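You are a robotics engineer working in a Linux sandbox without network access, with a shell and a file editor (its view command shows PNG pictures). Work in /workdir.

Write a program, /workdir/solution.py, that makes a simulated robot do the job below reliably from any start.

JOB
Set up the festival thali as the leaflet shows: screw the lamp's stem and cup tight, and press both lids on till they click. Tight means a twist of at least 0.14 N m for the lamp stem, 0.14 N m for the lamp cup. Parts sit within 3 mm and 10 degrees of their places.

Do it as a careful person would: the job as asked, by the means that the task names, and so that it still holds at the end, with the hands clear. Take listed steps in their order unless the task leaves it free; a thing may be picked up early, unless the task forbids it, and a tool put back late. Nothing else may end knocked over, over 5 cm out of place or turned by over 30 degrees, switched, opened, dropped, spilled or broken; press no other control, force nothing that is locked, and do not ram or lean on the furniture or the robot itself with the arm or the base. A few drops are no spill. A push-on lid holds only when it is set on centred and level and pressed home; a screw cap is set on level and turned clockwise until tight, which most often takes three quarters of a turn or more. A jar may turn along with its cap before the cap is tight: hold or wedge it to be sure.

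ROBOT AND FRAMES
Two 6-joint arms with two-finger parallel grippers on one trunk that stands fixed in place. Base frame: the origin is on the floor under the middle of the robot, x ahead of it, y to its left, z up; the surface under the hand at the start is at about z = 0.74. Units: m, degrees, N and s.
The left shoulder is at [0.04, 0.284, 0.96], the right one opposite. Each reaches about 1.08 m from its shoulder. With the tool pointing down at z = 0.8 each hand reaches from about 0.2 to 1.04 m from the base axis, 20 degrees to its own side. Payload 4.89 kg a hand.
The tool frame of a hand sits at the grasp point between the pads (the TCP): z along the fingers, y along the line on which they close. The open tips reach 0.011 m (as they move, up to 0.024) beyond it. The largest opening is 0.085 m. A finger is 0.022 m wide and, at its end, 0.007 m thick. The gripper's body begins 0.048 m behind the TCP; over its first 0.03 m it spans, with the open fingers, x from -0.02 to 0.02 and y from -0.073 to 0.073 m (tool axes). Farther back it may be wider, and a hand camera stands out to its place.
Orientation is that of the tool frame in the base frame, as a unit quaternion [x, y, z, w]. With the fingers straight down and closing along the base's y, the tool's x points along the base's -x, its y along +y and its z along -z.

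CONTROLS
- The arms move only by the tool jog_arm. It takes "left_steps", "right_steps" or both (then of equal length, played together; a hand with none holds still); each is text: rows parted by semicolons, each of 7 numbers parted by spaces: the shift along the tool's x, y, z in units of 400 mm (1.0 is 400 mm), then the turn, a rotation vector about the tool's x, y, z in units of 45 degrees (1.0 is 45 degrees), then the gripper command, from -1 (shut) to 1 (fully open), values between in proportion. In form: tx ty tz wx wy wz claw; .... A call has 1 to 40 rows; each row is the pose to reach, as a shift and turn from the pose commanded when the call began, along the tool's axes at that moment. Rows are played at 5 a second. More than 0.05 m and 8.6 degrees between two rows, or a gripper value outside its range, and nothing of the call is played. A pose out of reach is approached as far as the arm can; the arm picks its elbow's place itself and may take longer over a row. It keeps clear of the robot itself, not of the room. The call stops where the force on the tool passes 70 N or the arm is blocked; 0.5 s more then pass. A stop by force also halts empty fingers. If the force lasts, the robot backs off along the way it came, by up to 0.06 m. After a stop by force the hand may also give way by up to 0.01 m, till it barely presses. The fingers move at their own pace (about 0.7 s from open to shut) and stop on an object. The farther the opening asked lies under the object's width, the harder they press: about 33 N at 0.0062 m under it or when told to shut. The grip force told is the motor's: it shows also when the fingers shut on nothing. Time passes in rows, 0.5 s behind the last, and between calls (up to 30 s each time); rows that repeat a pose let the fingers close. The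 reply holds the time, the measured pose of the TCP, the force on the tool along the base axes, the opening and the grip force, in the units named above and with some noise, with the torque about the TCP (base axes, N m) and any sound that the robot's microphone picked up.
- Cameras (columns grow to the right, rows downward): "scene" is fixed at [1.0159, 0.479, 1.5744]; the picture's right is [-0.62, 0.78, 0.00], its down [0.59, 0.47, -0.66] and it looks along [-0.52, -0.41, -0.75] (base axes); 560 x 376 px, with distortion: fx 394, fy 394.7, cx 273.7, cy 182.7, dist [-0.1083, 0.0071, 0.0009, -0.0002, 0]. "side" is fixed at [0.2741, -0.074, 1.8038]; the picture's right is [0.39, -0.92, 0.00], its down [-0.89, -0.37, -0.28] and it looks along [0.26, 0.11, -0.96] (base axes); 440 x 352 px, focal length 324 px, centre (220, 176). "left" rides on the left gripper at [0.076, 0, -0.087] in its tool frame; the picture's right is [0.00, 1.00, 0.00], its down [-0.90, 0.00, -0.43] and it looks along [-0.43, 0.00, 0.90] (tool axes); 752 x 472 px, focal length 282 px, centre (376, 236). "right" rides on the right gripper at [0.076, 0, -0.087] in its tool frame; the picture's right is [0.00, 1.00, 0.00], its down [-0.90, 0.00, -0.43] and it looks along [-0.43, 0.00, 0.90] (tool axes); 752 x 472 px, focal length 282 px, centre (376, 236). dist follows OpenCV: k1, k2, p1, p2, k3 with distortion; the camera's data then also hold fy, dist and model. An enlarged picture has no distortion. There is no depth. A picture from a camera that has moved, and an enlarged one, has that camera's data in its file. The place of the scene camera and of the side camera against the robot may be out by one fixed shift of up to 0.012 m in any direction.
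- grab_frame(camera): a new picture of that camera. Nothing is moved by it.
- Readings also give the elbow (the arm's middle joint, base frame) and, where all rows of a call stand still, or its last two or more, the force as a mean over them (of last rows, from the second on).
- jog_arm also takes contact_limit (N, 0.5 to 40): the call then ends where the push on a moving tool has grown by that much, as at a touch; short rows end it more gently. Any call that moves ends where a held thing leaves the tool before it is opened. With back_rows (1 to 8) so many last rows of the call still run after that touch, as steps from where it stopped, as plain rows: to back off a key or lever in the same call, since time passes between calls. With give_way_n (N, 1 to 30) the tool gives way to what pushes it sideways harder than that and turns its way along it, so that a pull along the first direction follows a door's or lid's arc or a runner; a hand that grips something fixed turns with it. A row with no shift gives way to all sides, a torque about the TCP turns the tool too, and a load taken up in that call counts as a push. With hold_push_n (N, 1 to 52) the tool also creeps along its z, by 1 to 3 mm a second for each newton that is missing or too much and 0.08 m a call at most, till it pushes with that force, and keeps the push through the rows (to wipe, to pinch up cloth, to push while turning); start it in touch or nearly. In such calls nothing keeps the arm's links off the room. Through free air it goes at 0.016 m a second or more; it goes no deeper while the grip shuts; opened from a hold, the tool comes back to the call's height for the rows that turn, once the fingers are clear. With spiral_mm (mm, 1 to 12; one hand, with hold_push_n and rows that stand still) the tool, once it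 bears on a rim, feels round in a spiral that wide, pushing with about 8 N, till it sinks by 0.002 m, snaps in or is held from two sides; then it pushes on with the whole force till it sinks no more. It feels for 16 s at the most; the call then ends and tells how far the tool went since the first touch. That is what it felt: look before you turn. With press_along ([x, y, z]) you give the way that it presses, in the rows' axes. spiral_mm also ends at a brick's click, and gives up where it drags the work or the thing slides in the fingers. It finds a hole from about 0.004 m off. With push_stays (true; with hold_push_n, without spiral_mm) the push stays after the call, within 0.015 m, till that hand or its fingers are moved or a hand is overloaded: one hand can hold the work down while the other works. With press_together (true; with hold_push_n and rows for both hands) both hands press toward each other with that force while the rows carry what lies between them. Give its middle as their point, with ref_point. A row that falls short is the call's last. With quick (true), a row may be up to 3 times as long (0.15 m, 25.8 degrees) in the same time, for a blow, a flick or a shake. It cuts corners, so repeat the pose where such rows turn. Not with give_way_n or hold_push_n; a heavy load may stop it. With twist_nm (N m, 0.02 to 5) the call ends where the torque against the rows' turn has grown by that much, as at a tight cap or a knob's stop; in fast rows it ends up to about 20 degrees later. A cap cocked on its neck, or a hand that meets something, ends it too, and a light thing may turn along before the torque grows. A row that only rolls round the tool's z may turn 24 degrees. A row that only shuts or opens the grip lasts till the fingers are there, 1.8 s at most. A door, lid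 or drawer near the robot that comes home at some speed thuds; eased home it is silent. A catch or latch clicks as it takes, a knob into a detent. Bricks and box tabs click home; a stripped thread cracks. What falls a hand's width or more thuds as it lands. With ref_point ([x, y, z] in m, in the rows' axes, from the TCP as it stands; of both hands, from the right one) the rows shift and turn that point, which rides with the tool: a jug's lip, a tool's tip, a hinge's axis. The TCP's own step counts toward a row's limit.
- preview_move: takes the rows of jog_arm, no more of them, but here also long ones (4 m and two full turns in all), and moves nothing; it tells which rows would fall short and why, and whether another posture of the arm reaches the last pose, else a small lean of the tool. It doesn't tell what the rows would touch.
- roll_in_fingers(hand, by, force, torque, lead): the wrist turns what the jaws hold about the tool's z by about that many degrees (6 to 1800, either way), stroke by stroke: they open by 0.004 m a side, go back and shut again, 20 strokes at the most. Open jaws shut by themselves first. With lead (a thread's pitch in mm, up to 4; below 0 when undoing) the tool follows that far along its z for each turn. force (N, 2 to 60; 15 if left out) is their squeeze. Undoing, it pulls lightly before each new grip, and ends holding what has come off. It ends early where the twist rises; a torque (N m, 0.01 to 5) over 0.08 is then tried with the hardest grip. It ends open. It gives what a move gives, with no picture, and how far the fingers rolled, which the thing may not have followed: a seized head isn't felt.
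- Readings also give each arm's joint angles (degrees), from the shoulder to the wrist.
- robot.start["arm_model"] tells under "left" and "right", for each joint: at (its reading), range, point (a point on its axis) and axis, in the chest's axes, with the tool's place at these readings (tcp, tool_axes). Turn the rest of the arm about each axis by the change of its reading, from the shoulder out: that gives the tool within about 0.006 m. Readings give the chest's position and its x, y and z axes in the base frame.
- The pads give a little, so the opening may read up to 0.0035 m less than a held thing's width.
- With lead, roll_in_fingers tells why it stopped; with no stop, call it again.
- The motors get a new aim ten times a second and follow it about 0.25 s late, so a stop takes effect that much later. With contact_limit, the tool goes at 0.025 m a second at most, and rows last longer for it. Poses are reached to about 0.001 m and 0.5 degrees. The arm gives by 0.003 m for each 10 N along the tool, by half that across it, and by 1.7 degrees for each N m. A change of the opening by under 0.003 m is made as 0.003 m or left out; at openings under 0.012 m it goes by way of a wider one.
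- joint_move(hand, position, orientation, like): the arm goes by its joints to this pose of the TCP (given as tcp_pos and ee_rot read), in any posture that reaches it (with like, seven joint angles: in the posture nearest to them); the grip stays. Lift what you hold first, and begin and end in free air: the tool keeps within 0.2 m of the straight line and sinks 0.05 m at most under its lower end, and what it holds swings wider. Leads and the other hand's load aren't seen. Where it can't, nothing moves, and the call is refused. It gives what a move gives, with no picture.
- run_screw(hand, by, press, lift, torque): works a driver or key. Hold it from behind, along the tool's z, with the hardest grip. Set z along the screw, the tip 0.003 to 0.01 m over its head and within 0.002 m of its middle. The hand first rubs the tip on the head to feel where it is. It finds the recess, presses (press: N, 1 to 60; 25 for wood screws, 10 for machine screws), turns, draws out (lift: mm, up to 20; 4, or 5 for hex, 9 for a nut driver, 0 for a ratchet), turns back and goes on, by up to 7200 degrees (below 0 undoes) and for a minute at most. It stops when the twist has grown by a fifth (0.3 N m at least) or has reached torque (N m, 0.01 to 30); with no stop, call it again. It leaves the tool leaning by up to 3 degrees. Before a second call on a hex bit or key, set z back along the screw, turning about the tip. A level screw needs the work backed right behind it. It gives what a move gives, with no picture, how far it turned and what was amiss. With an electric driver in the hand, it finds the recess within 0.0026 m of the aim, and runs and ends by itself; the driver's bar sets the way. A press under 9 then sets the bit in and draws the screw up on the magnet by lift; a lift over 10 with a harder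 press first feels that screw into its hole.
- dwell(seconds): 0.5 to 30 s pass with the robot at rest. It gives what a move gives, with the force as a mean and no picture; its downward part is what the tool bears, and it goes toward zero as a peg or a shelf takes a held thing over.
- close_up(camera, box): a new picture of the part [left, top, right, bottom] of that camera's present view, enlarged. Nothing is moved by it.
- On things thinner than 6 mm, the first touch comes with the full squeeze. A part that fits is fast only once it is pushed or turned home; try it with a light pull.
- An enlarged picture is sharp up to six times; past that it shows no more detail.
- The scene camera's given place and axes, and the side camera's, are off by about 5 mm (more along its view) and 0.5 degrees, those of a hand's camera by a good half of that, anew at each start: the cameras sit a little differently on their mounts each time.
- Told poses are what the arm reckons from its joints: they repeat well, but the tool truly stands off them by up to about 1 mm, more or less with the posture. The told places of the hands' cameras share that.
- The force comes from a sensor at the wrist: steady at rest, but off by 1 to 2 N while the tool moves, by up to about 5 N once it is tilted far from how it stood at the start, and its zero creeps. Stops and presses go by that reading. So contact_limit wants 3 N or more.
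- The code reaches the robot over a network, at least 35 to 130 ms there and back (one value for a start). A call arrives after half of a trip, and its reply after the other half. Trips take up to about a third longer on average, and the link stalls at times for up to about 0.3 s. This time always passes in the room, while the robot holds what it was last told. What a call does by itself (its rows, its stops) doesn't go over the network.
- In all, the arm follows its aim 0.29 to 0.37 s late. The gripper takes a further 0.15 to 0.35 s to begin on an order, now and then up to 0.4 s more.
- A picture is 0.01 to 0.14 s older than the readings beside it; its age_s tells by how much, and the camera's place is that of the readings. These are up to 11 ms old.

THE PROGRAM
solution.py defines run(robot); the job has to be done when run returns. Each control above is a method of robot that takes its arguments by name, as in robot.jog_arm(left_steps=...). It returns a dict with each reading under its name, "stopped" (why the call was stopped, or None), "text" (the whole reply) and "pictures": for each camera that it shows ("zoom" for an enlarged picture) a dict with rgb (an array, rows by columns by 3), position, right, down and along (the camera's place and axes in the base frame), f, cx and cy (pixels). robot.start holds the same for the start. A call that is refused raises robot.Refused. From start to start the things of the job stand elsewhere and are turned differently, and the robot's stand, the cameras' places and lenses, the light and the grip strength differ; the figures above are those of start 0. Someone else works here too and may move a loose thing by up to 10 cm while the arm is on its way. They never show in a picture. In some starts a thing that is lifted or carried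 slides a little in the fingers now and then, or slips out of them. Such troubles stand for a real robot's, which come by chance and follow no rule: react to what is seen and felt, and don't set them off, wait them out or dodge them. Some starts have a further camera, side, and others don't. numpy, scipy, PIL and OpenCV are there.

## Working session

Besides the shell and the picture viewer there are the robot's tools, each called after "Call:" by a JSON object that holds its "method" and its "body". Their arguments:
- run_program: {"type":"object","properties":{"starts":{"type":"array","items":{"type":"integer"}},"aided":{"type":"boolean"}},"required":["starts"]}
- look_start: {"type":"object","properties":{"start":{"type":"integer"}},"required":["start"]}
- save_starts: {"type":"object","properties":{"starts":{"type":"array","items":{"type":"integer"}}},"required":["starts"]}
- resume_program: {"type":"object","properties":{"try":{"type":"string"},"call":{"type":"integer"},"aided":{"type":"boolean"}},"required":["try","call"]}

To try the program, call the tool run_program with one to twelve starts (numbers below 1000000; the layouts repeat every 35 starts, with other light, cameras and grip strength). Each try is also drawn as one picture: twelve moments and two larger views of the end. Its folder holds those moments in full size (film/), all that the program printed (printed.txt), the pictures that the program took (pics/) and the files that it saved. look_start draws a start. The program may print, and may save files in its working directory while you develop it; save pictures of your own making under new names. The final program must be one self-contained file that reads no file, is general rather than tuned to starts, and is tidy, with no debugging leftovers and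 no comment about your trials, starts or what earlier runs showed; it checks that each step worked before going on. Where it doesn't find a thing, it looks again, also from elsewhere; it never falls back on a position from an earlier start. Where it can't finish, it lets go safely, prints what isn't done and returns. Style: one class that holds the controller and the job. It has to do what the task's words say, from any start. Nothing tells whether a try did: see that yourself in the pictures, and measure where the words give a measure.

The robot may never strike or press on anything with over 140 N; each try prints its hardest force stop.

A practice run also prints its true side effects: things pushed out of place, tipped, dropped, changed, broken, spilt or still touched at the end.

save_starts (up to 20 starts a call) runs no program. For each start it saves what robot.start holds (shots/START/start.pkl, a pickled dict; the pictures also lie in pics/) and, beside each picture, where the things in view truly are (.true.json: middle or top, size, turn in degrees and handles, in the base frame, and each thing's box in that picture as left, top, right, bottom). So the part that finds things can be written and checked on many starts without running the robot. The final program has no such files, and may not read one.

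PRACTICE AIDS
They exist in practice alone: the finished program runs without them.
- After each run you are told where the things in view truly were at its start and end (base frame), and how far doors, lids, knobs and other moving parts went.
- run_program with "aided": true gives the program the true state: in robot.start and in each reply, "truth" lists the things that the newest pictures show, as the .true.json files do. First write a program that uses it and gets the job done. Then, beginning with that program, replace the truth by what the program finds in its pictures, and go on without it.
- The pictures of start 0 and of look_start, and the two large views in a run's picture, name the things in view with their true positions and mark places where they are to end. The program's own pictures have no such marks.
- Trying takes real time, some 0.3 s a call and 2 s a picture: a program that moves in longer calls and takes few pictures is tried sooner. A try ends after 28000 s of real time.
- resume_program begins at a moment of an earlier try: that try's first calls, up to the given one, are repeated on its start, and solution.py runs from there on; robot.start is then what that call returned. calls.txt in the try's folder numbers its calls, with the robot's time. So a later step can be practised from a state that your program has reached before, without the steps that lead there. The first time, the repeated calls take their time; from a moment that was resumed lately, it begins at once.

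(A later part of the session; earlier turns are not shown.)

```bash
cd /workdir && wc -l src/*.py && cat src/a_head.py src/b_parts.py src/c_geom.py
```

```text
   50 src/a_head.py
   63 src/b_parts.py
  305 src/c_geom.py
  450 src/d_vision.py
  180 src/e_plan.py
  891 src/f_class.py
 1939 total
"""Sets up the festival thali with two arms and their hand cameras.

Each part is known by its shape and paint, and is found by fitting that model to close-ups.
It is stood upright if it lies, measured again in the fingers, seated by feel and then looked at.

Lengths are in metres unless a table says millimetres. A pose is a 4 x 4 matrix. The frame of a
part has its origin in the middle of its foot and z along its axis.
"""
from functools import lru_cache
from itertools import combinations, product
from types import SimpleNamespace

import cv2
import numpy as np
from scipy.optimize import least_squares
from scipy.spatial.distance import cdist
from scipy.spatial.transform import Rotation

MM = 0.001
UP = np.array([0.0, 0.0, 1.0])
DOWN = np.diag([-1.0, 1.0, -1.0])

# ------------------------------------------------------------------------------------- the job

# The parts in the leaflet's order, in degrees and mm:
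#   place    bearing of the part's place on the plate
#   on       the part that carries it
#   foot     height of its foot over the plate's floor when it is home
#   short    how far short of home it is set down or let go
#   tips     height of the fingertips over its foot while it is held
#   squeeze  how far under its width the jaws are driven
#   fixing   screwed tight, pressed home, set down by feel, or eased in where the fingers cannot follow
COLUMNS = ("place", "on", "foot", "short", "tips", "squeeze", "fixing")
JOB = {name: SimpleNamespace(**dict(zip(COLUMNS, row))) for name, *row in [
    ("stem", 180, None, 0, 4.4, 23, 15, "screw"),
    ("cup", 180, "stem", 52.2, 4.4, 9, 15, "screw"),
    ("bowl", -60, None, 0, 0, 12, 15, "set"),
    ("rice pot", -120, None, 0, 0, 10, 15, "set"),
    ("powder pot", 120, None, 0, 0, 10, 15, "set"),
    ("laddoo", -60, "bowl", 4.8, 5, 15, 1.2, "ease"),
    ("rice lid", -120, "rice pot", 26, 2, 14.5, 15, "press"),
    ("powder lid", 120, "powder pot", 26, 2, 14.5, 15, "press"),
    ("bell", 60, None, 0, 0, 52, 15, "set"),
    ("urn", 0, None, 0, 0, 18, 15, "set"),
    ("tea light", 180, "cup", 65.3, 0, 7.5, 3, "set"),
    ("crown", 0, "urn", 49.5, 0, 15, 4, "set"),
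    ("coconut", 0, "crown", 61, 4, 23, 8, "ease"),
]}
LEAF_BEARING = -90
LEAST_TORQUE, GOOD_TORQUE, THREAD_PITCH = 0.14, 0.21, 0.001

# ------------------------------------------------------------------------------------- the kit

# Outlines of the turned parts from the foot up: radius and height in mm. A word names the paint
# of the stretches that follow it.
POT = "{0} 0,0 19,0 19.8,.9 19.8,26 brass 16.4,26 16.4,30.8 15.4,32.1 {1} 14.4,32.1 0,32.1"
LID = ("{0} 0,7 16.7,7 16.7,.9 17.8,0 19.9,0 19.9,8.8 10.7,13.2 brass 5.2,13.2 5.2,17 6.8,17.9 6.8,24.5 "
       "5.6,26 0,26")
OUTLINES = {
    "stem": "brass 0,9 3.3,9 3.3,0 18.9,0 18.9,8.1 7,15.8 7,22.2 13.9,26.1 13.9,38.3 7,42.2 7,48.3 "
            "11,52.2 2.8,52.2 2.8,60 0,60",
    "cup": "brass 0,9 3.2,9 3.2,0 11.9,0 14.4,3.2 22.9,9.1 23.8,12.1 23.8,18.3 23.5,19.1 20.5,19.1 "
           "19.6,17.9 19.6,13.1 0,13.1",
    "bowl": "steel 0,0 19.8,0 19.8,6.9 26.3,12.2 27.5,22.4 25.3,22.4 15.5,4.3 0,4.3",
    "rice pot": POT.format("green", "white"),
    "powder pot": POT.format("red", "powder"),
    "laddoo": "white 0,0 13.4,0 18.2,13 orange 17.1,13 17.7,18.6 17,23 15.2,27.2 12.5,30.8 8.8,33.6 "
              "4.6,35.4 0,36",
    "rice lid": LID.format("green"),
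    "powder lid": LID.format("red"),
    "bell": "brass 0,0 19.8,0 19.8,5.3 15.3,13.9 13.4,27.7 5.8,34.9 4.9,40 4.9,60 7.5,62.9 7.5,69.5 "
            "2,75.8 0,75.8",
    "urn": "copper 0,0 19.6,0 19.6,7.9 23.4,12.4 25.9,17.1 red 28.1,21.6 copper 28.1,27.7 26.6,32.3 "
           "24.4,37.3 20.7,42 15.9,45.8 15.9,53 19,57 19,57.7 13.3,57.7 12.5,48.1 0,48.1",
    "tea light": "white 0,0 steel 18.9,0 white 18.9,15.7 0,15.7",
    "crown": "leaf 0,0 9.9,0 11.7,1.2 11.7,8.3 17.7,8.3 17.7,19.6 12.8,19.6 11.3,18.4 11.3,12.6 0,12.6",
    "coconut": "brown 0,0 10.7,0 10.7,9.1 14.1,12.8 16.2,17.4 17.2,21.9 17.3,26.5 16.4,30.9 14.6,35.1 "
               "12,38.8 8.4,42.4 5.9,45.2 2,52.9 0,52.9",
}
# Up to this height in mm a part's edges are frilled and make poor guides.
FRILLS = {"laddoo": 13.5}
# Parts whose two ends look alike but for a wick, and its length in mm.
WICKS = {"tea light": 5}
# A leaf of the crown in mm: radius and height of its root, its lean in degrees, its thickness, and
# its half widths along its length.
LEAF_ROOT, LEAF_LEAN, LEAF_THICKNESS = (17, 16), 22.8, 1.5
LEAF_WIDTHS = [(0, 3.4), (9, 7.5), (19.8, 5), (29.3, 0.2)]
# Each paint's hues, from glossy to matt, and their scatter. A hue is the pair log(red / green),
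# log(blue / green), counted from the hue of the board. The second stands in for the first where
# it mirrors the plate; the last two are the background.
HUES = {
    "brass": ((0.22, -0.38), (0.46, -0.75), 0.11),
    "mirroring brass": ((0.62, -0.78), (0.88, -1.35), 0.15),
    "steel": ((0.10, 0.22), (0.18, 0.10), 0.035),
    "white": ((0.12, 0.12), (0.22, 0.04), 0.035),
    "green": ((-0.12, -0.16), (-0.85, -0.45), 0.07),
    "leaf": ((-0.07, -0.12), (-0.55, -0.90), 0.055),
    "red": ((0.55, 0.06), (1.70, 0.22), 0.10),
    "powder": ((1.25, 0.02), (1.55, -0.05), 0.06),
    "orange": ((0.50, -0.60), (0.58, -1.25), 0.05),
    "copper": ((0.60, -0.30), (1.10, -0.95), 0.06),
    "brown": ((0.45, -0.06), (0.58, -0.32), 0.04),
    "board": ((-0.03, 0.01), (0.03, 0.0), 0.03),
    "wood": ((0.23, 0.03), (0.35, -0.09), 0.03),
}
PAINTS = list(HUES)

# The plate's frame lies in the middle of its floor, with the stud on the side of -x.
PLATE_RADIUS, PLATE_FLOOR, PLATE_RIM = 0.14, 0.005, 0.011
SEAT_CIRCLE, RING_RADII, RING_HEIGHT = 0.086, (0.0207, 0.0237), 0.005
PETAL = [(50, 0, 0), (46, 2.1, 0), (42, 3.9, 0), (38, 5.4, 0), (34, 6.6, 0)]
BOARD_SIZE = np.array([0.32, 0.8, 0.009])
EASEL_SIZE = np.array([0.193, 0.42, 0.265])


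# ------------------------------------------------------------------------------------ geometry

def length(vector):
    return float(np.linalg.norm(vector))


def unit(vector):
    return vector / np.maximum(np.linalg.norm(vector, axis=-1, keepdims=True), 1e-12)


def angle_between(a, b):
    return float(np.degrees(np.arccos(np.clip(unit(a) @ unit(b), -1, 1))))


def pose_of(place=(0, 0, 0), axes=np.eye(3)):
    pose = np.eye(4)
    pose[:3, :3], pose[:3, 3] = axes, place
    return pose


def turn(axis, degrees):
    """The rotation matrix about an axis."""
    return Rotation.from_rotvec(unit(np.asarray(axis, float)) * degrees, degrees=True).as_matrix()


def swing(a, b):
    """The least rotation that takes direction a to direction b."""
    axis = np.cross(a, b)
    if np.linalg.norm(axis) < 1e-9:
        axis = np.cross(a, (0.6, 0.64, 0.48))
    return turn(axis, angle_between(a, b))


def apply(pose, points):
    return np.asarray(points) @ pose[:3, :3].T + pose[:3, 3]


def inverse(pose):
    return pose_of(-pose[:3, 3] @ pose[:3, :3], pose[:3, :3].T)


def shifted(pose, by):
    return pose_of(pose[:3, 3] + by, pose[:3, :3])


def turned(pose, rotation, about):
    return pose_of(about + rotation @ (pose[:3, 3] - about), rotation @ pose[:3, :3])


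def tilt_of(pose):
    return angle_between(pose[:3, 2], UP)


def heading(degrees):
    """Level unit vectors at these angles from x."""
    angle = np.radians(degrees)
    return np.stack([np.cos(angle), np.sin(angle), np.zeros_like(angle)], -1)


def nearest_zero(degrees, period):
    """The angle, less as many periods as bring it nearest to zero."""
    return (degrees + period / 2) % period - period / 2


def bearing(vector):
    return float(np.degrees(np.arctan2(vector[1], vector[0])))


# -------------------------------------------------------------------------------------- shapes
#
# A shape has wires and a skin. A wire row is a point of an edge, its tangent, the normals of the
# two faces that meet there and how clearly the edge shows when both are in view. A skin row is a
# surface point, its normal, its area and the number of its paint.

def wire_rows(points, tangents, face_a, face_b, clarity):
    columns = np.broadcast_arrays(points, tangents, face_a, face_b)
    return np.hstack([*columns, np.full((len(points), 1), clarity)])


def polygon_wires(corners, face, spacing):
    rows = []
    for a, b in zip(corners, np.roll(corners, -1, axis=0)):
        count = max(1, round(np.linalg.norm(b - a) / spacing))
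        along = (np.arange(count)[:, None] + 0.5) / count
        rows.append(wire_rows(a + along * (b - a), unit(b - a), face, face, 1.0))
    return np.vstack(rows)


def circle_wires(middle, radius, count):
    angles = np.arange(count) * 360 / count
    return wire_rows(middle + radius * heading(angles), heading(angles + 90), UP, UP, 1.0)


def flat_shape(wires):
    """A shape that consists of lines alone."""
    return SimpleNamespace(wires=wires, outline=None, skin=None, leaves=[], middle=np.zeros(3))


def parse_outline(text):
    corners, paints = [], []
    for word in text.split():
        if word in PAINTS:
            paint = PAINTS.index(word)
        else:
            corners.append([float(value) * MM for value in word.split(",")])
            paints.append(paint)
    return np.array(corners), paints[:-1]


def turned_shape(outline, paints, spacing=0.0022):
    steps = np.diff(outline, axis=0)
    normals = unit(steps[:, ::-1] * (1, -1))
    wires, skin = [], []

    def ring(radius, gap):
        count = max(6, round(2 * np.pi * radius / gap))
        return (np.arange(count) + 0.5) * 360 / count

    def spun(pair, angles):
        return pair[0] * heading(angles) + pair[1] * UP

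    for k in range(1, len(outline) - 1):
        angles = ring(outline[k, 0], spacing)
        bend = angle_between(normals[k - 1], normals[k])
        clarity = 1.0 if paints[k - 1] != paints[k] else 0.5 * (bend > 40)
        wires.append(wire_rows(spun(outline[k], angles), heading(angles + 90),
                               spun(normals[k - 1], angles), spun(normals[k], angles), clarity))
    for start, step, normal, paint in zip(outline, steps, normals, paints):
        count = max(1, round(length(step) / 0.004))
        for point in start + (np.arange(count)[:, None] + 0.5) / count * step:
            angles = ring(point[0], 0.005)
            area = 2 * np.pi * point[0] * length(step) / count / len(angles)
            skin.append(np.hstack([spun(point, angles), spun(normal, angles),
                                   np.tile((area, paint), (len(angles), 1))]))
    radius, height = outline.max(axis=0)
    solid = np.zeros((round(height / GRAIN) + 9, round(radius / GRAIN) + 9), np.uint8)
    mirrored = np.vstack([outline, outline[::-1] * (-1, 1)])
    cv2.fillPoly(solid, [np.round((mirrored / GRAIN + (0, 4)) * 16).astype(np.int32)], 1, shift=4)
    return SimpleNamespace(outline=outline, normals=normals, wires=np.vstack(wires), skin=np.vstack(skin),
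                           solid=cv2.erode(solid, np.ones((5, 5), np.uint8)) > 0, leaves=[],
                           radius=radius, height=height, middle=height / 2 * UP)


def add_leaves(shape):
    widths = np.array(LEAF_WIDTHS) * MM
    corners = np.array([(0, width, along) for along, width in [*widths, *widths[::-1] * (1, -1)]])
    blade = np.array([(0, side * width, along) for side in (-0.6, 0, 0.6)
                      for along, width in (widths[1:] + widths[:-1]) / 2])
    root = pose_of(np.insert(LEAF_ROOT, 1, 0) * MM, turn((0, 1, 0), LEAF_LEAN))
    for angle in range(0, 360, 72):
        leaf = pose_of(axes=turn(UP, angle)) @ root
        outline, face = apply(leaf, corners), leaf[:3, 0]
        shape.leaves.append((outline, face))
        for side in (face, -face):
            wires = polygon_wires(outline + side * LEAF_THICKNESS * MM / 2, side, 0.0022)
            wires[:, 9:] = np.column_stack([np.cross(wires[:, 3:6], face), np.full(len(wires), 0.2)])
            rest = np.tile([*side, 3.2e-5, PAINTS.index("leaf")], (len(blade), 1))
            shape.wires = np.vstack([shape.wires, wires])
            shape.skin = np.vstack([shape.skin, np.hstack([apply(leaf, blade), rest])])
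    shape.radius, _, shape.height = apply(root, corners).max(axis=0)
    shape.middle = shape.height / 2 * UP


GRAIN = 0.0002


@lru_cache(maxsize=None)
def shape_of(name):
    shape = turned_shape(*parse_outline(OUTLINES[name]))
    if name == "crown":
        add_leaves(shape)
    shape.frill, shape.wick = FRILLS.get(name, -1) * MM, WICKS.get(name, 0) * MM
    shape.cloud = np.vstack([shape.wires[::2, :3], shape.skin[:, :3]])
    return shape


def hidden_by_shape(shape, points, eye):
    """Which points the shape hides from the eye; all is in the shape's own frame."""
    rays = unit(eye - points)
    nearest = np.maximum(np.sum((shape.middle - points) * rays, axis=1) - 0.04, 0)
    reach = np.geomspace(0.001, 0.07, 22)
    samples = points[:, None] + (nearest[:, None] + reach)[..., None] * rays[:, None]
    rows, columns = shape.solid.shape
    row = np.clip(samples[..., 2] / GRAIN + 4.5, 0, rows - 1).astype(int)
    column = np.minimum(np.hypot(samples[..., 0], samples[..., 1]) / GRAIN + 0.5, columns - 1).astype(int)
    hidden = shape.solid[row, column].any(axis=1)
    for corners, face in shape.leaves:
        slope = rays @ face
        distance = (corners[0] - points) @ face / np.where(abs(slope) < 1e-6, 1e-6, slope)
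        inward = np.cross(face, np.roll(corners, -1, axis=0) - corners)
        sides = (points + distance[:, None] * rays) @ inward.T - np.sum(inward * corners, axis=1)
        hidden |= (distance > 0.003) & ((sides > 0).all(axis=1) | (sides < 0).all(axis=1))
    return hidden


def edges_seen(shape, eye):
    """Points, tangents and weights of the edges that show from the eye. Edges that cover each other
    share their weight."""
    wires = shape.wires
    sight = eye - wires[:, :3]
    face_a, face_b = np.sum(sight * wires[:, 6:9], 1) > 0, np.sum(sight * wires[:, 9:12], 1) > 0
    rows = np.hstack([wires[:, :6], np.where(face_a != face_b, 1.0, face_a * wires[:, 12])[:, None]])
    if shape.outline is not None:
        flanks = [rows]
        for a, b, (out, up) in zip(shape.outline, shape.outline[1:], shape.normals):
            cosine = (a[0] - up * (eye[2] - a[1]) / out) / (np.hypot(*eye[:2]) + 1e-9) if out > 0.01 else 1
            count = round(np.hypot(*(b - a)) / 0.0018)
            if abs(cosine) < 1 and count:
                line = a + (np.arange(count)[:, None] + 0.5) / count * (b - a)
                for way in heading(bearing(eye) + np.degrees(np.arccos(cosine)) * np.array([-1, 1])):
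                    basis = np.array([way, UP])
                    flanks.append(np.hstack([line @ basis, np.tile([*unit(b - a) @ basis, 1], (count, 1))]))
        rows = np.vstack(flanks)
    rows = rows[rows[:, 6] > 0]
    if shape.outline is not None:
        rows = rows[~hidden_by_shape(shape, rows[:, :3], eye)]
    rays = unit(eye - rows[:, :3])
    weights = rows[:, 6] * np.linalg.norm(np.cross(rows[:, 3:6], rays), axis=1)
    if shape.outline is not None:
        apart = cdist(rays, rays, "sqeuclidean") * np.sum((eye - shape.middle) ** 2)
        weights /= np.maximum(1, np.exp(-apart / (2 * MM ** 2)) @ weights / 1.2)
        weights[rows[:, 2] < shape.frill] *= 0.3
    return rows[:, :3], rows[:, 3:6], weights


def skin_seen(shape, eye):
    """Points, paints and apparent areas of the shape's skin that show from the eye."""
    facing = np.sum(unit(eye - shape.skin[:, :3]) * shape.skin[:, 3:6], axis=1)
    front = np.flatnonzero(facing > 0.2)
    front = front[~hidden_by_shape(shape, shape.skin[front, :3], eye)]
    return shape.skin[front, :3], shape.skin[front, 7].astype(int), shape.skin[front, 6] * facing[front]


def ring_marks(place):
    """The top of a ring at this bearing on the plate."""
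    middle = SEAT_CIRCLE * heading(place) + RING_HEIGHT * UP
    return flat_shape(np.vstack([circle_wires(middle, radius, 24) for radius in RING_RADII]))


@lru_cache(maxsize=None)
def plate_marks(rings=False):
    """The print on the plate's floor and, if asked, the tops of its rings."""
    wires = [circle_wires(0.12 * way, 0.0022, 6) for way in heading(np.arange(0, 360, 6))]
    wires.append(circle_wires(np.zeros(3), 0.01, 24))
    petal = np.array(PETAL) * MM
    for angle, side in product(range(0, 360, 30), (-1, 1)):
        line = petal * (1, side, 1) @ turn(UP, angle).T
        wires.append(wire_rows((line[1:] + line[:-1]) / 2, unit(np.diff(line, axis=0)), UP, UP, 1.0))
    if rings:
        wires += [ring_marks(place).wires for place in range(-120, 121, 60)]
    return flat_shape(np.vstack(wires))


@lru_cache(maxsize=None)
def board_outline():
    corners = np.array([(-1, -1, 0), (1, -1, 0), (1, 1, 0), (-1, 1, 0)]) * BOARD_SIZE / 2
    return flat_shape(polygon_wires(corners, UP, 0.008))


@lru_cache(maxsize=None)
def easel_outline():
    """The leaflet, which is the front of a tent; the tent's frame lies in the middle of its foot."""
    corners = np.array([(-0.5, -0.5, 0), (-0.5, 0.5, 0), (0, 0.5, 1), (0, -0.5, 1)]) * EASEL_SIZE
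    return flat_shape(polygon_wires(corners, np.array([-0.94, 0, 0.34]), 0.008))


@lru_cache(maxsize=None)
def easel_cloud():
    """The tent, made a little larger than it is."""
    x, y = np.meshgrid(np.linspace(-0.5, 0.5, 101), np.linspace(-0.5, 0.5, 111))
    return np.stack([x, y, 1 - 2 * abs(x)], -1).reshape(-1, 3) * (EASEL_SIZE + 0.012)


# ------------------------------------------------------------------------------------ the hand

def tip_reach(opening):
    """How far the fingertips stand beyond the TCP."""
    return np.sqrt(0.05715 ** 2 - (opening / 2 - 0.0058) ** 2) - 0.0328


def hand_boxes(opening):
    """Low and high corners of boxes, in the tool frame, that enclose the hand. The pads come first."""
    half, tip = opening / 2 / MM, tip_reach(opening) / MM
    finger = [(11, half, half + 7, tip - 38, tip),
              (8, half + 7, half + 13, tip - 42, tip - 6.5),
              (17, half, half + 22, tip - 52, tip - 38),
              (17, half, min(half + 36, 73), tip - 68, tip - 45),
              (19, 0, max(half + 31, 65), -96, tip - 68)]
    boxes = [((-x, min(side * a, side * b), back), (x, max(side * a, side * b), front))
             for x, a, b, back, front in finger for side in (-1, 1)]
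    boxes += [((-20, -half - 5, -80), (20, half + 5, -46)), ((-40, -42, -190), (40, 42, -76)),
              ((40, -24, -126), (102, 24, -78)), ((-58, -24, -131), (-32, 24, -78)),
              ((-50, -50, -310), (50, 50, -190))]
    return np.array(boxes) * MM


def hidden_by_hand(points, eye, opening):
    """Which points the fingers hide from the eye; all is in the tool frame."""
    boxes = hand_boxes(opening)[:11] + np.array([[-0.0006], [0.0006]])
    rays = eye - points
    crossings = (boxes[None] - points[:, None, None]) / np.where(rays == 0, 1e-9, rays)[:, None, None]
    enter, leave = crossings.min(axis=2).max(axis=2), crossings.max(axis=2).min(axis=2)
    return ((enter < leave) & (leave > 0) & (enter < 1)).any(axis=1)
```

```bash
cd /workdir && cat src/d_vision.py
```

```text
# -------------------------------------------------------------------------------------- vision
#
# A view holds a picture (rgb, f, centre), the pose of its camera (x right, y down, z along), the
# colour that the board has for this camera, and the pose and opening of the hand that carries it.

def project(view, points):
    local = apply(inverse(view.camera), points)
    return view.centre + view.f * local[..., :2] / np.maximum(local[..., 2:], 1e-3)


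def ray_to_level(view, pixel, height):
    """Where the ray through a pixel meets the level plane at this height."""
    ray = view.camera[:3, :3] @ np.append((np.asarray(pixel) - view.centre) / view.f, 1)
    return view.camera[:3, 3] + ray * (height - view.camera[2, 3]) / min(ray[2], -1e-3)


def slid_to_height(view, shape, pose, rise):
    """The pose, moved along the line of sight till it has risen by so much."""
    sight = apply(pose, shape.middle) - view.camera[:3, 3]
    return shifted(pose, sight * rise / sight[2])


def gap(shape, pose, ground):
    """How high the shape floats; ground is a function that gives the height under points."""
    points = apply(pose, shape.cloud)
    return float(np.min(points[:, 2] - ground(points)))


def oddness(shape, pose, ground):
    """How unlikely it is that the shape rests like this: afloat, toppling or upside down."""
    points = apply(pose, shape.cloud)
    gaps = points[:, 2] - ground(points)
    support = cv2.convexHull(np.float32(points[gaps < gaps.min() + 0.002, :2]))
    overhang = -cv2.pointPolygonTest(support, tuple(apply(pose, shape.middle)[:2]), True)
    propped = np.ptp(points[:, 2] - gaps) > 0.002
    askew = not propped and (1 < tilt_of(pose) < 45 or overhang > 0.006)
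    return min(1, (gaps.min() / 0.012) ** 2) + 0.3 * askew + 0.3 * (tilt_of(pose) > 120)


def sample(image, pixels):
    pixels = np.asarray(pixels, np.float32)
    flat = pixels.reshape(len(pixels), -1, 2)
    values = cv2.remap(image, flat, None, cv2.INTER_LINEAR, borderMode=cv2.BORDER_CONSTANT)
    return values.reshape(pixels.shape[:-1] + image.shape[2:])


def with_edges(view, grain):
    """Adds the measures of the picture's edges to a view whose pixels are about grain wide."""
    log = np.log(cv2.GaussianBlur(view.rgb, (0, 0), 0.8) + 15)
    grey = log.mean(axis=2, keepdims=True)
    channels = 0.6 * grey + 1.6 * (log - grey)
    dx, dy = cv2.Sobel(channels, -1, 1, 0, scale=1 / 8), cv2.Sobel(channels, -1, 0, 1, scale=1 / 8)
    view.tensor = np.dstack([(dx * dx).sum(2), (dx * dy).sum(2), (dy * dy).sum(2)])
    view.faint = 0.012 + 2 * np.sqrt(np.percentile(view.tensor[..., 0] + view.tensor[..., 2], 30))
    view.grain, view.maps, view.paints = grain, None, None
    return view


def focus(view, point, radius, grain):
    """The view as a camera would see it that looks straight at the point."""
    sight = point - view.camera[:3, 3]
    axes = swing(view.camera[:3, 2], sight) @ view.camera[:3, :3]
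    half = round(radius / grain)
    near = SimpleNamespace(**vars(view))
    near.camera = pose_of(view.camera[:3, 3], axes)
    near.f, near.centre = np.linalg.norm(sight) / grain, np.array([half, half], float)

    def lens(of):
        return np.array([[of.f, 0, of.centre[0]], [0, of.f, of.centre[1]], [0, 0, 1]])

    def warp(image):
        mapping = lens(near) @ axes.T @ view.camera[:3, :3] @ np.linalg.inv(lens(view))
        return cv2.warpPerspective(image, mapping, (2 * half + 1,) * 2, borderMode=cv2.BORDER_REPLICATE)

    near.rgb = warp(cv2.GaussianBlur(view.rgb, (0, 0), max(0.6, 0.45 * view.f / near.f)))
    near.inside = warp(view.inside)
    return with_edges(near, grain)


def paint_odds(rgb, board_colour):
    """For each paint: by what logarithm it explains each colour better than just anything would."""
    log = np.log((rgb + 6) / (board_colour + 6))
    hue = log[..., [0, 2]] - log[..., 1:2]
    noise = 0.8 / (rgb.min(axis=-1) + 6)
    densities = []
    for start, end, scatter in HUES.values():
        line = np.subtract(end, start)
        along = np.clip((hue - start) @ line / (line @ line), 0, 1)
        variance = scatter ** 2 + noise ** 2
        miss = np.sum((hue - start - along[..., None] * line) ** 2, axis=-1) / variance
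        area = 2 * np.pi * variance + np.sqrt(2 * np.pi * variance) * np.linalg.norm(line)
        densities.append((1 + miss / 6) ** -4 / area)
    anything = 0.5 * np.mean(densities, axis=0) + 0.25 * (densities[-2] + densities[-1]) + 0.02
    odds = np.log(0.15 + 0.85 * np.minimum(np.array(densities) / anything, 7))
    brass, mirroring, steel, white = odds[:4]
    glare = (rgb.max(axis=-1) > 245) | (rgb[..., 1] > 2.1 * board_colour[1])
    odds[0], odds[3] = np.maximum(brass, mirroring - 0.3), np.where(glare, np.maximum(white, steel), white)
    return np.float32(np.where(glare, np.maximum(odds, 0.5), odds))


def paint_maps(view):
    if view.paints is None:
        view.paints = paint_odds(cv2.GaussianBlur(view.rgb, (0, 0), 0.7), view.board_colour)
    return view.paints


def edge_strength(view, tensor, across):
    """The contrast across this direction and, from 0 to 1, how clearly that is an edge."""
    x, y = across[..., 0], across[..., 1]
    normal = tensor[..., 0] * x * x + 2 * tensor[..., 1] * x * y + tensor[..., 2] * y * y
    along = tensor[..., 0] + tensor[..., 2] - normal
    contrast = np.maximum(normal - 5 * along, 0)
    return np.sqrt(contrast), contrast / (contrast + view.faint ** 2)


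def in_sight(view, points, blockers=()):
    """Which points are in the picture and hidden by neither the fingers nor a blocker."""
    eye, to_tool = view.camera[:3, 3], inverse(view.tool)
    seen = sample(view.inside, project(view, points)) > 0.99
    seen &= ~hidden_by_hand(apply(to_tool, points), apply(to_tool, eye), view.opening)
    for shape, pose in blockers:
        seen &= ~hidden_by_shape(shape, apply(inverse(pose), points), apply(inverse(pose), eye))
    return seen


def model_edges(view, shape, pose, blockers=()):
    """The edges that the shape would show: own points, own tangents and weights."""
    points, tangents, weights = edges_seen(shape, apply(inverse(pose), view.camera[:3, 3]))
    seen = in_sight(view, apply(pose, points), blockers) if len(points) else []
    return points[seen], tangents[seen], weights[seen]


def pixels_and_normals(view, pose, points, tangents):
    pixels = project(view, apply(pose, points))
    along = unit(project(view, apply(pose, points + tangents * 1e-4)) - pixels)
    return pixels, along[:, ::-1] * (1, -1)


def match_edges(view, pixels, across, spread):
    """For each model edge: the offset in pixels of the likeliest edge near it, and the trust in it."""
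    reach = int(2.5 * spread + 2)
    steps = np.arange(-reach, reach + 1)
    tensor = sample(view.tensor, pixels[:, None] + steps[:, None] * across[:, None])
    contrast, strength = edge_strength(view, tensor, across[:, None])
    before, at, after = contrast[:, :-2], contrast[:, 1:-1], contrast[:, 2:]
    peaks = (at >= before) & (at > after)
    offsets = steps[1:-1] + (after - before) / np.where(peaks, 4 * at - 2 * (before + after), np.inf)
    trust = peaks * strength[:, 1:-1] * np.exp(-0.5 * (offsets / spread) ** 2)
    best = np.arange(len(pixels)), (trust * np.sqrt(at)).argmax(axis=1)
    return offsets[best], trust[best]


def edge_equations(view, pose, edges, spread):
    """Edge points in the base frame, how their offsets change as they move, the offsets and weights."""
    points, tangents, weights = edges
    pixels, across = pixels_and_normals(view, pose, points, tangents)
    offsets, trust = match_edges(view, pixels, across, spread / view.grain)
    world = apply(pose, points)
    local = apply(inverse(view.camera), world)
    inward = -np.sum(across * local[:, :2], axis=1) / local[:, 2]
    slopes = np.column_stack([across, inward]) * view.f / local[:, 2:] @ view.camera[:3, :3].T
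    return world, slopes * view.grain, offsets * view.grain, weights * trust


ANY_WAY, ON_THE_LEVEL, UNTILTED, UNTURNED = (0, 1, 2, 3, 4, 5), (0, 1, 5), (0, 1, 2, 5), (0, 1, 2)


def refine(views, shape, pose, spreads, free=ANY_WAY, blockers=(), ground=None):
    """Draws the shape's edges onto those of the pictures.

    The spreads say how far to look in each round. Of the shifts along and the turns about x, y
    and z, only the free ones change. Where the ground is given, the shape rests on it.
    """
    free, scale = list(free), np.array([1, 1, 1, 40, 40, 40])
    for spread in spreads:
        edges = [model_edges(view, shape, pose, blockers) for view in views]
        for _ in range(3):
            middle = apply(pose, shape.middle)
            matrix, vector = np.eye(6) * 0.02, np.zeros(6)
            for view, seen in zip(views, edges):
                if len(seen[0]):
                    world, slopes, offsets, weights = edge_equations(view, pose, seen, spread)
                    rows = np.hstack([slopes, np.cross(world - middle, slopes)]) * scale
                    matrix += rows.T @ (rows * weights[:, None])
                    vector += rows.T @ (offsets * weights)
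            if ground:
                matrix[2, 2] += 1.0
                vector[2] -= gap(shape, pose, ground)
            step = np.zeros(6)
            step[free] = np.linalg.solve(matrix[np.ix_(free, free)], vector[free]) * scale[free]
            pose = shifted(turned(pose, Rotation.from_rotvec(step[3:]).as_matrix(), middle), step[:3])
    return pose


def edge_support(views, shape, pose, blockers=(), spread=0.0005):
    """The share of the shape's edges that the pictures bear out, and how many edge points show."""
    borne, count = 0.0, 0.0
    for view in views:
        edges = model_edges(view, shape, pose, blockers)
        if len(edges[0]):
            borne += edge_equations(view, pose, edges, spread)[3].sum()
            count += edges[2].sum()
    return borne / max(count, 12), count / len(views)


def paint_support(views, shape, pose, blockers=()):
    """The mean odds of the shape's paints in the pictures, and the area that shows."""
    total, area = 0.0, 0.0
    for view in views:
        points, paints, areas = skin_seen(shape, apply(inverse(pose), view.camera[:3, 3]))
        seen = in_sight(view, apply(pose, points), blockers)
        column, row = np.round(project(view, apply(pose, points[seen]))).astype(int).T
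        total += paint_maps(view)[paints[seen], row, column] @ areas[seen]
        area += areas[seen].sum()
    return total / max(area, 1e-4), area / len(views)


def judge(views, shape, pose, blockers=()):
    """A sighting: the pose, the evidence for it, and whether that is enough to believe it."""
    edges, count = edge_support(views, shape, pose, blockers)
    paint, area = paint_support(views, shape, pose, blockers)
    return SimpleNamespace(pose=pose, edges=edges, paint=paint, sure=edges + 0.12 * paint > 0.58,
                           evidence=(edges - 0.45) * np.sqrt(count / 20) + paint * area / 0.003)


def evidence_maps(view):
    """One map for each of twelve edge directions, widened so that a near miss counts."""
    if view.maps is None:
        maps = [edge_strength(view, view.tensor, way)[1] for way in heading(np.arange(12) * 15.0)]
        widened = [cv2.GaussianBlur(cv2.dilate(np.float32(m), np.ones((3, 3))), (0, 0), 1.0) for m in maps]
        view.maps = np.array(widened) * view.inside
    return view.maps


def sweep(view, shape, guesses, reach):
    """Slides the shape over the picture. A guess is a pose and the rolls about the line of sight to
    try with it. Gives the best pose for each, the best of all first."""
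    maps = evidence_maps(view)
    if shape.skin is not None:
        maps = np.concatenate([maps, paint_maps(view) * view.inside])
    reach = round(reach / view.grain / 2) * 2
    maps = np.pad(maps, ((0, 0), (reach, reach), (reach, reach)))
    size, last = maps.shape[1], len(view.rgb) - 1
    shifts = np.array(list(product(range(-reach, reach + 1, 2), repeat=2)))
    eye, axes, results = view.camera[:3, 3], view.camera[:3, :3], []
    for pose, rolls in guesses:
        points, tangents, weights = edges_seen(shape, apply(inverse(pose), eye))
        pixels, across = pixels_and_normals(view, pose, points, tangents)
        directions = np.degrees(np.arctan2(across[:, 1], across[:, 0]))
        weights, paints = weights / max(weights.sum(), 1), np.zeros(0, int)
        if shape.skin is not None:
            points, paints, areas = (row[::2] for row in skin_seen(shape, apply(inverse(pose), eye)))
            pixels = np.vstack([pixels, project(view, apply(pose, points))])
            weights = np.concatenate([weights, 0.2 * areas / areas.sum()])
        for roll in rolls:
            spots = (pixels - view.centre) @ turn(UP, roll)[:2, :2].T + view.centre
            column, row = np.clip(np.round(spots), 0, last).astype(int).T + reach
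            layer = np.concatenate([np.round((directions + roll) / 15).astype(int) % 12, paints + 12])
            cells = ((layer * size + row) * size + column)[:, None] + shifts @ (1, size)
            scores = np.float32(weights) @ maps.take(cells)
            moved = axes[:, :2] @ shifts[scores.argmax()] * view.grain
            results.append((scores.max(), shifted(turned(pose, turn(axes[:, 2], roll), eye), moved)))
    return [pose for _, pose in sorted(results, key=lambda result: -result[0])]


def any_attitude(view, shape, middle):
    """Guesses for a part whose middle is on the line of sight, turned any way."""
    axes = view.camera[:3, :3]
    guesses, half_turn = [], 22 if shape.height > 0.055 else 15
    for lean, spin in product(np.linspace(0, 180, half_turn + 1), range(0, 72, 12) if shape.leaves else [0]):
        attitude = axes @ turn((1, 0, 0), lean) @ turn(UP, spin)
        count = max(1, round(2 * half_turn * np.sin(np.radians(lean))))
        guesses.append((pose_of(middle - attitude @ shape.middle, attitude), np.arange(count) * 360 / count))
    return guesses


def distinct(poses, count):
    """The first poses whose axes differ clearly from each other."""
    chosen = []
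    for pose in poses:
        if len(chosen) < count and all(angle_between(pose[:3, 2], other[:3, 2]) > 17 for other in chosen):
            chosen.append(pose)
    return chosen


def recognise(views, shape, spot, ground, reach=0.012, blockers=()):
    """The likeliest sighting of a part that rests near the spot. The search is in the first view."""

    def rested(pose):
        for _ in range(2):
            pose = slid_to_height(views[0], shape, pose, -gap(shape, pose, ground))
        return pose

    def fitted(pose, free):
        pose = refine(coarse, shape, rested(pose), (0.0018, 0.001, 0.0007), free, blockers, ground)
        sighting = judge(coarse, shape, pose, blockers)
        sighting.evidence += 0.15 * (free == UNTILTED) - oddness(shape, pose, ground)
        sighting.free = free
        return sighting

    spot = apply(rested(pose_of(spot - shape.middle)), shape.middle)
    coarse = [focus(view, spot, 0.052 + reach, 0.0006) for view in views]
    standing = [(pose_of(spot - shape.middle, turn(UP, spin)), [0]) for spin in range(0, 72, 8)]
    sightings = [fitted(sweep(coarse[0], shape, standing, reach)[0], UNTILTED)]
    sightings += [fitted(pose, ANY_WAY) for pose in
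                  distinct(sweep(coarse[0], shape, any_attitude(coarse[0], shape, spot), reach), 7)]
    best = max(sightings, key=lambda sighting: sighting.evidence)
    fine = [focus(view, apply(best.pose, shape.middle), 0.046, 0.0003) for view in views]
    best.pose = refine(fine, shape, best.pose, (0.0006, 0.0004), best.free, blockers, ground)
    return best


def follow(views, shape, guesses, reach, blockers=()):
    """The likeliest sighting of a part that should be near the first guess, or else near another."""
    middle = apply(guesses[0], shape.middle)
    coarse = [focus(view, middle, 0.046 + reach, 0.0005) for view in views]
    swept = sweep(coarse[0], shape, [(pose, [0]) for pose in guesses], reach)
    sightings = []
    for pose, free in [(guesses[0], UNTURNED), (guesses[0], ANY_WAY)] + [(pose, ANY_WAY) for pose in swept[:3]]:
        sighting = judge(coarse, shape, refine(coarse, shape, pose, (0.0015, 0.001, 0.0007), free, blockers),
                         blockers)
        sighting.evidence += 0.03 * (free == UNTURNED) - 0.01 * angle_between(sighting.pose[:3, 2], guesses[0][:3, 2])
        sighting.free = free
        sightings.append(sighting)
    best = max(sightings, key=lambda sighting: sighting.evidence)
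    fine = [focus(view, apply(best.pose, shape.middle), 0.046, 0.0003) for view in views]
    best.pose = refine(fine, shape, best.pose, (0.0005, 0.0003), best.free, blockers)
    return best


def shows_speck(view, point):
    """Whether a small mark stands out from a plain face at this point."""
    near = focus(view, point, 0.016, 0.0002)
    log = np.log(near.rgb + 6)
    contrast = abs(cv2.GaussianBlur(log, (0, 0), 2) - cv2.GaussianBlur(log, (0, 0), 6)).max(axis=2)
    out = np.hypot(*(np.indices(contrast.shape) - near.centre[0])) * near.grain
    return contrast[out < 0.004].max() > 0.03 + 2 * np.percentile(contrast[(out > 0.006) & (out < 0.009)], 90)


def right_way_round(views, shape, pose, expected):
    """The pose of a part with a wick, turned end for end if need be. Where no end shows clearly, it
    is the one nearer to the expected pose."""
    down, up = sorted([pose, pose @ pose_of(shape.height * UP, DOWN)], key=lambda end: end[2, 2])
    wick = apply(up, (shape.height + shape.wick / 2) * UP)
    facing = [view for view in views if angle_between(view.camera[:3, 3] - wick, up[:3, 2]) < 45]
    if facing:
        return up if any(shows_speck(view, wick) for view in facing) else down
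    return max(down, up, key=lambda end: end[:3, 2] @ expected[:3, 2])


def fit_plate(views, guess, turns, reach, free=UNTILTED, blockers=()):
    """The pose of the plate and the support for it. The search is in the first view."""
    marks = plate_marks(rings=True)
    coarse = [focus(view, guess[:3, 3], 0.135 + reach, 0.0009) for view in views]
    guesses = [(shifted(turned(guess, turn(UP, angle), guess[:3, 3]), depth * coarse[0].camera[:3, 2]), [0])
               for angle in turns for depth in (-0.005, 0, 0.005)]
    fits = [refine(coarse, marks, pose, (0.0015, 0.001), free, blockers)
            for pose in [guess] + sweep(coarse[0], marks, guesses, reach)[:min(6, len(turns))]]
    pose = max(fits, key=lambda fit: edge_support(coarse, marks, fit, blockers, 0.0007)[0])
    fine, marks = [focus(view, pose[:3, 3], 0.15, 0.0004) for view in views], plate_marks(rings=False)
    pose = refine(fine, marks, pose, (0.0007, 0.0004), free, blockers)
    return pose, edge_support(fine, marks, pose, blockers, 0.0004)[0]


def stud_toward_gap(view, plate):
    """Of the plate's six turns that look alike, the one that has the stud where no ring is."""
    near, ring = focus(view, plate[:3, 3], 0.135, 0.0006), ring_marks(180)
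    turns = [plate @ pose_of(axes=turn(UP, angle)) for angle in range(0, 360, 60)]
    return min(turns, key=lambda pose: edge_support([near], ring, pose, spread=0.001)[0])


def reddest_disc(view, height):
    """The middle of the disc on this level that looks most like the plate's red floor."""
    step = 0.005
    grid = np.stack(np.meshgrid(np.arange(0.2, 1.1, step), np.arange(-0.55, 0.6, step), [height]), -1)[:, :, 0]
    red, green, blue = np.moveaxis(sample(cv2.GaussianBlur(view.rgb, (0, 0), 0.8), project(view, grid)) + 6, -1, 0)
    out = np.hypot(*np.mgrid[-34:35, -34:35]) * step
    disc = np.float32(out < 0.122) - np.float32((out > 0.13) & (out < 0.17))
    scores = cv2.filter2D(np.float32((red > 1.5 * green) & (blue > 0.75 * green)), -1, disc)
    return grid.reshape(-1, 3)[scores.argmax()]


def stand_outs(view, covers):
    """Pixels at which something small stands out from board and table: first by its colour, then by
    its brightness. Covers are clouds of points whose outlines are left out."""
    odds, pixels = paint_maps(view), []
    colourful = (odds[:-2].max(axis=0) - odds[-2:].max(axis=0)) / 2
    grey = cv2.GaussianBlur(np.log(view.rgb.mean(axis=2) + 6), (0, 0), 1.5)
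    bright = (cv2.morphologyEx(grey, cv2.MORPH_TOPHAT, np.ones((45, 45), np.uint8)) - 0.25) / 0.25
    for measure in (colourful, bright):
        foreign = np.float32(np.clip(measure, 0, 1))
        for cloud in covers:
            cv2.fillConvexPoly(foreign, cv2.convexHull(np.int32(np.clip(project(view, cloud), -9999, 9999))), 0)
        blobs = cv2.GaussianBlur(foreign, (0, 0), 6) - cv2.GaussianBlur(foreign, (0, 0), 16)
        rows, columns = np.nonzero((blobs == cv2.dilate(blobs, np.ones((15, 15), np.uint8))) & (blobs > 0.12))
        for pixel in np.column_stack([columns, rows])[np.argsort(-blobs[rows, columns])]:
            if all(length(pixel - other) > 7 for other in pixels):
                pixels.append(pixel)
    return pixels


def paint_share(view, shape, spot):
    """How much of the picture round a spot has the shape's paints."""
    near = focus(view, spot, 0.022, 0.001)
    return float(np.mean(paint_maps(near)[np.unique(shape.skin[:, 7]).astype(int)].max(axis=0) > 0.45))


def fit_outline(views, shape, guess, reach, turns):
    """The pose of a large thing that stands on the level, from its outline in wide views."""
    wires = shape.wires
    offsets = np.arange(-reach, reach + 0.001, 0.006)
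    shifts = np.array(list(product(offsets, offsets, [0])))
    best = -1, guess
    for angle in turns:
        pose, scores = turned(guess, turn(UP, angle), guess[:3, 3]), 0
        points = apply(pose, wires[:, :3]) + shifts[:, None]
        for view in views:
            across = pixels_and_normals(view, pose, wires[:, :3], wires[:, 3:6])[1]
            layer = np.round(np.degrees(np.arctan2(across[:, 1], across[:, 0])) / 15).astype(int) % 12
            pixels = np.clip(project(view, points), 0, np.array(view.inside.shape[::-1]) - 1)
            column, row = np.moveaxis(np.round(pixels).astype(int), -1, 0)
            scores = scores + evidence_maps(view)[layer, row, column].mean(axis=1)
        if scores.max() > best[0]:
            best = scores.max(), shifted(pose, shifts[scores.argmax()])
    pose = refine(views, shape, best[1], (0.004, 0.002), ON_THE_LEVEL)
    return pose, edge_support(views, shape, pose, spread=0.003)[0]


def solve_mount(views, plates):
    """The shift and turn of a hand camera that bring its views of the plate to agree, the plate's
    pose, and the angle by which the views still disagree."""
    marks = plate_marks(rings=False).wires[::5, :3]
    shown = [marks[in_sight(view, apply(plate, marks))] for view, plate in zip(views, plates)]
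    targets = [project(view, apply(plate, points)) / view.f for view, plate, points in zip(views, plates, shown)]

    def unpack(x):
        return (pose_of(x[:3], Rotation.from_rotvec(x[3:6]).as_matrix()),
                pose_of(x[6:9], turn(UP, np.degrees(x[9]))))

    def errors(x):
        fault, plate = unpack(x)
        local = [apply(inverse(view.camera @ fault) @ plate, points) for view, points in zip(views, shown)]
        misses = [(p[:, :2] / p[:, 2:] + view.centre / view.f - target).ravel()
                  for p, view, target in zip(local, views, targets)]
        return np.concatenate(misses + [x[:3] * 0.2, x[3:6] * 0.1])

    result = least_squares(errors, [0] * 6 + [*plates[0][:3, 3], np.radians(bearing(plates[0][:3, 0]))])
    return (*unpack(result.x), float(np.sqrt(np.mean(result.fun ** 2))))
```

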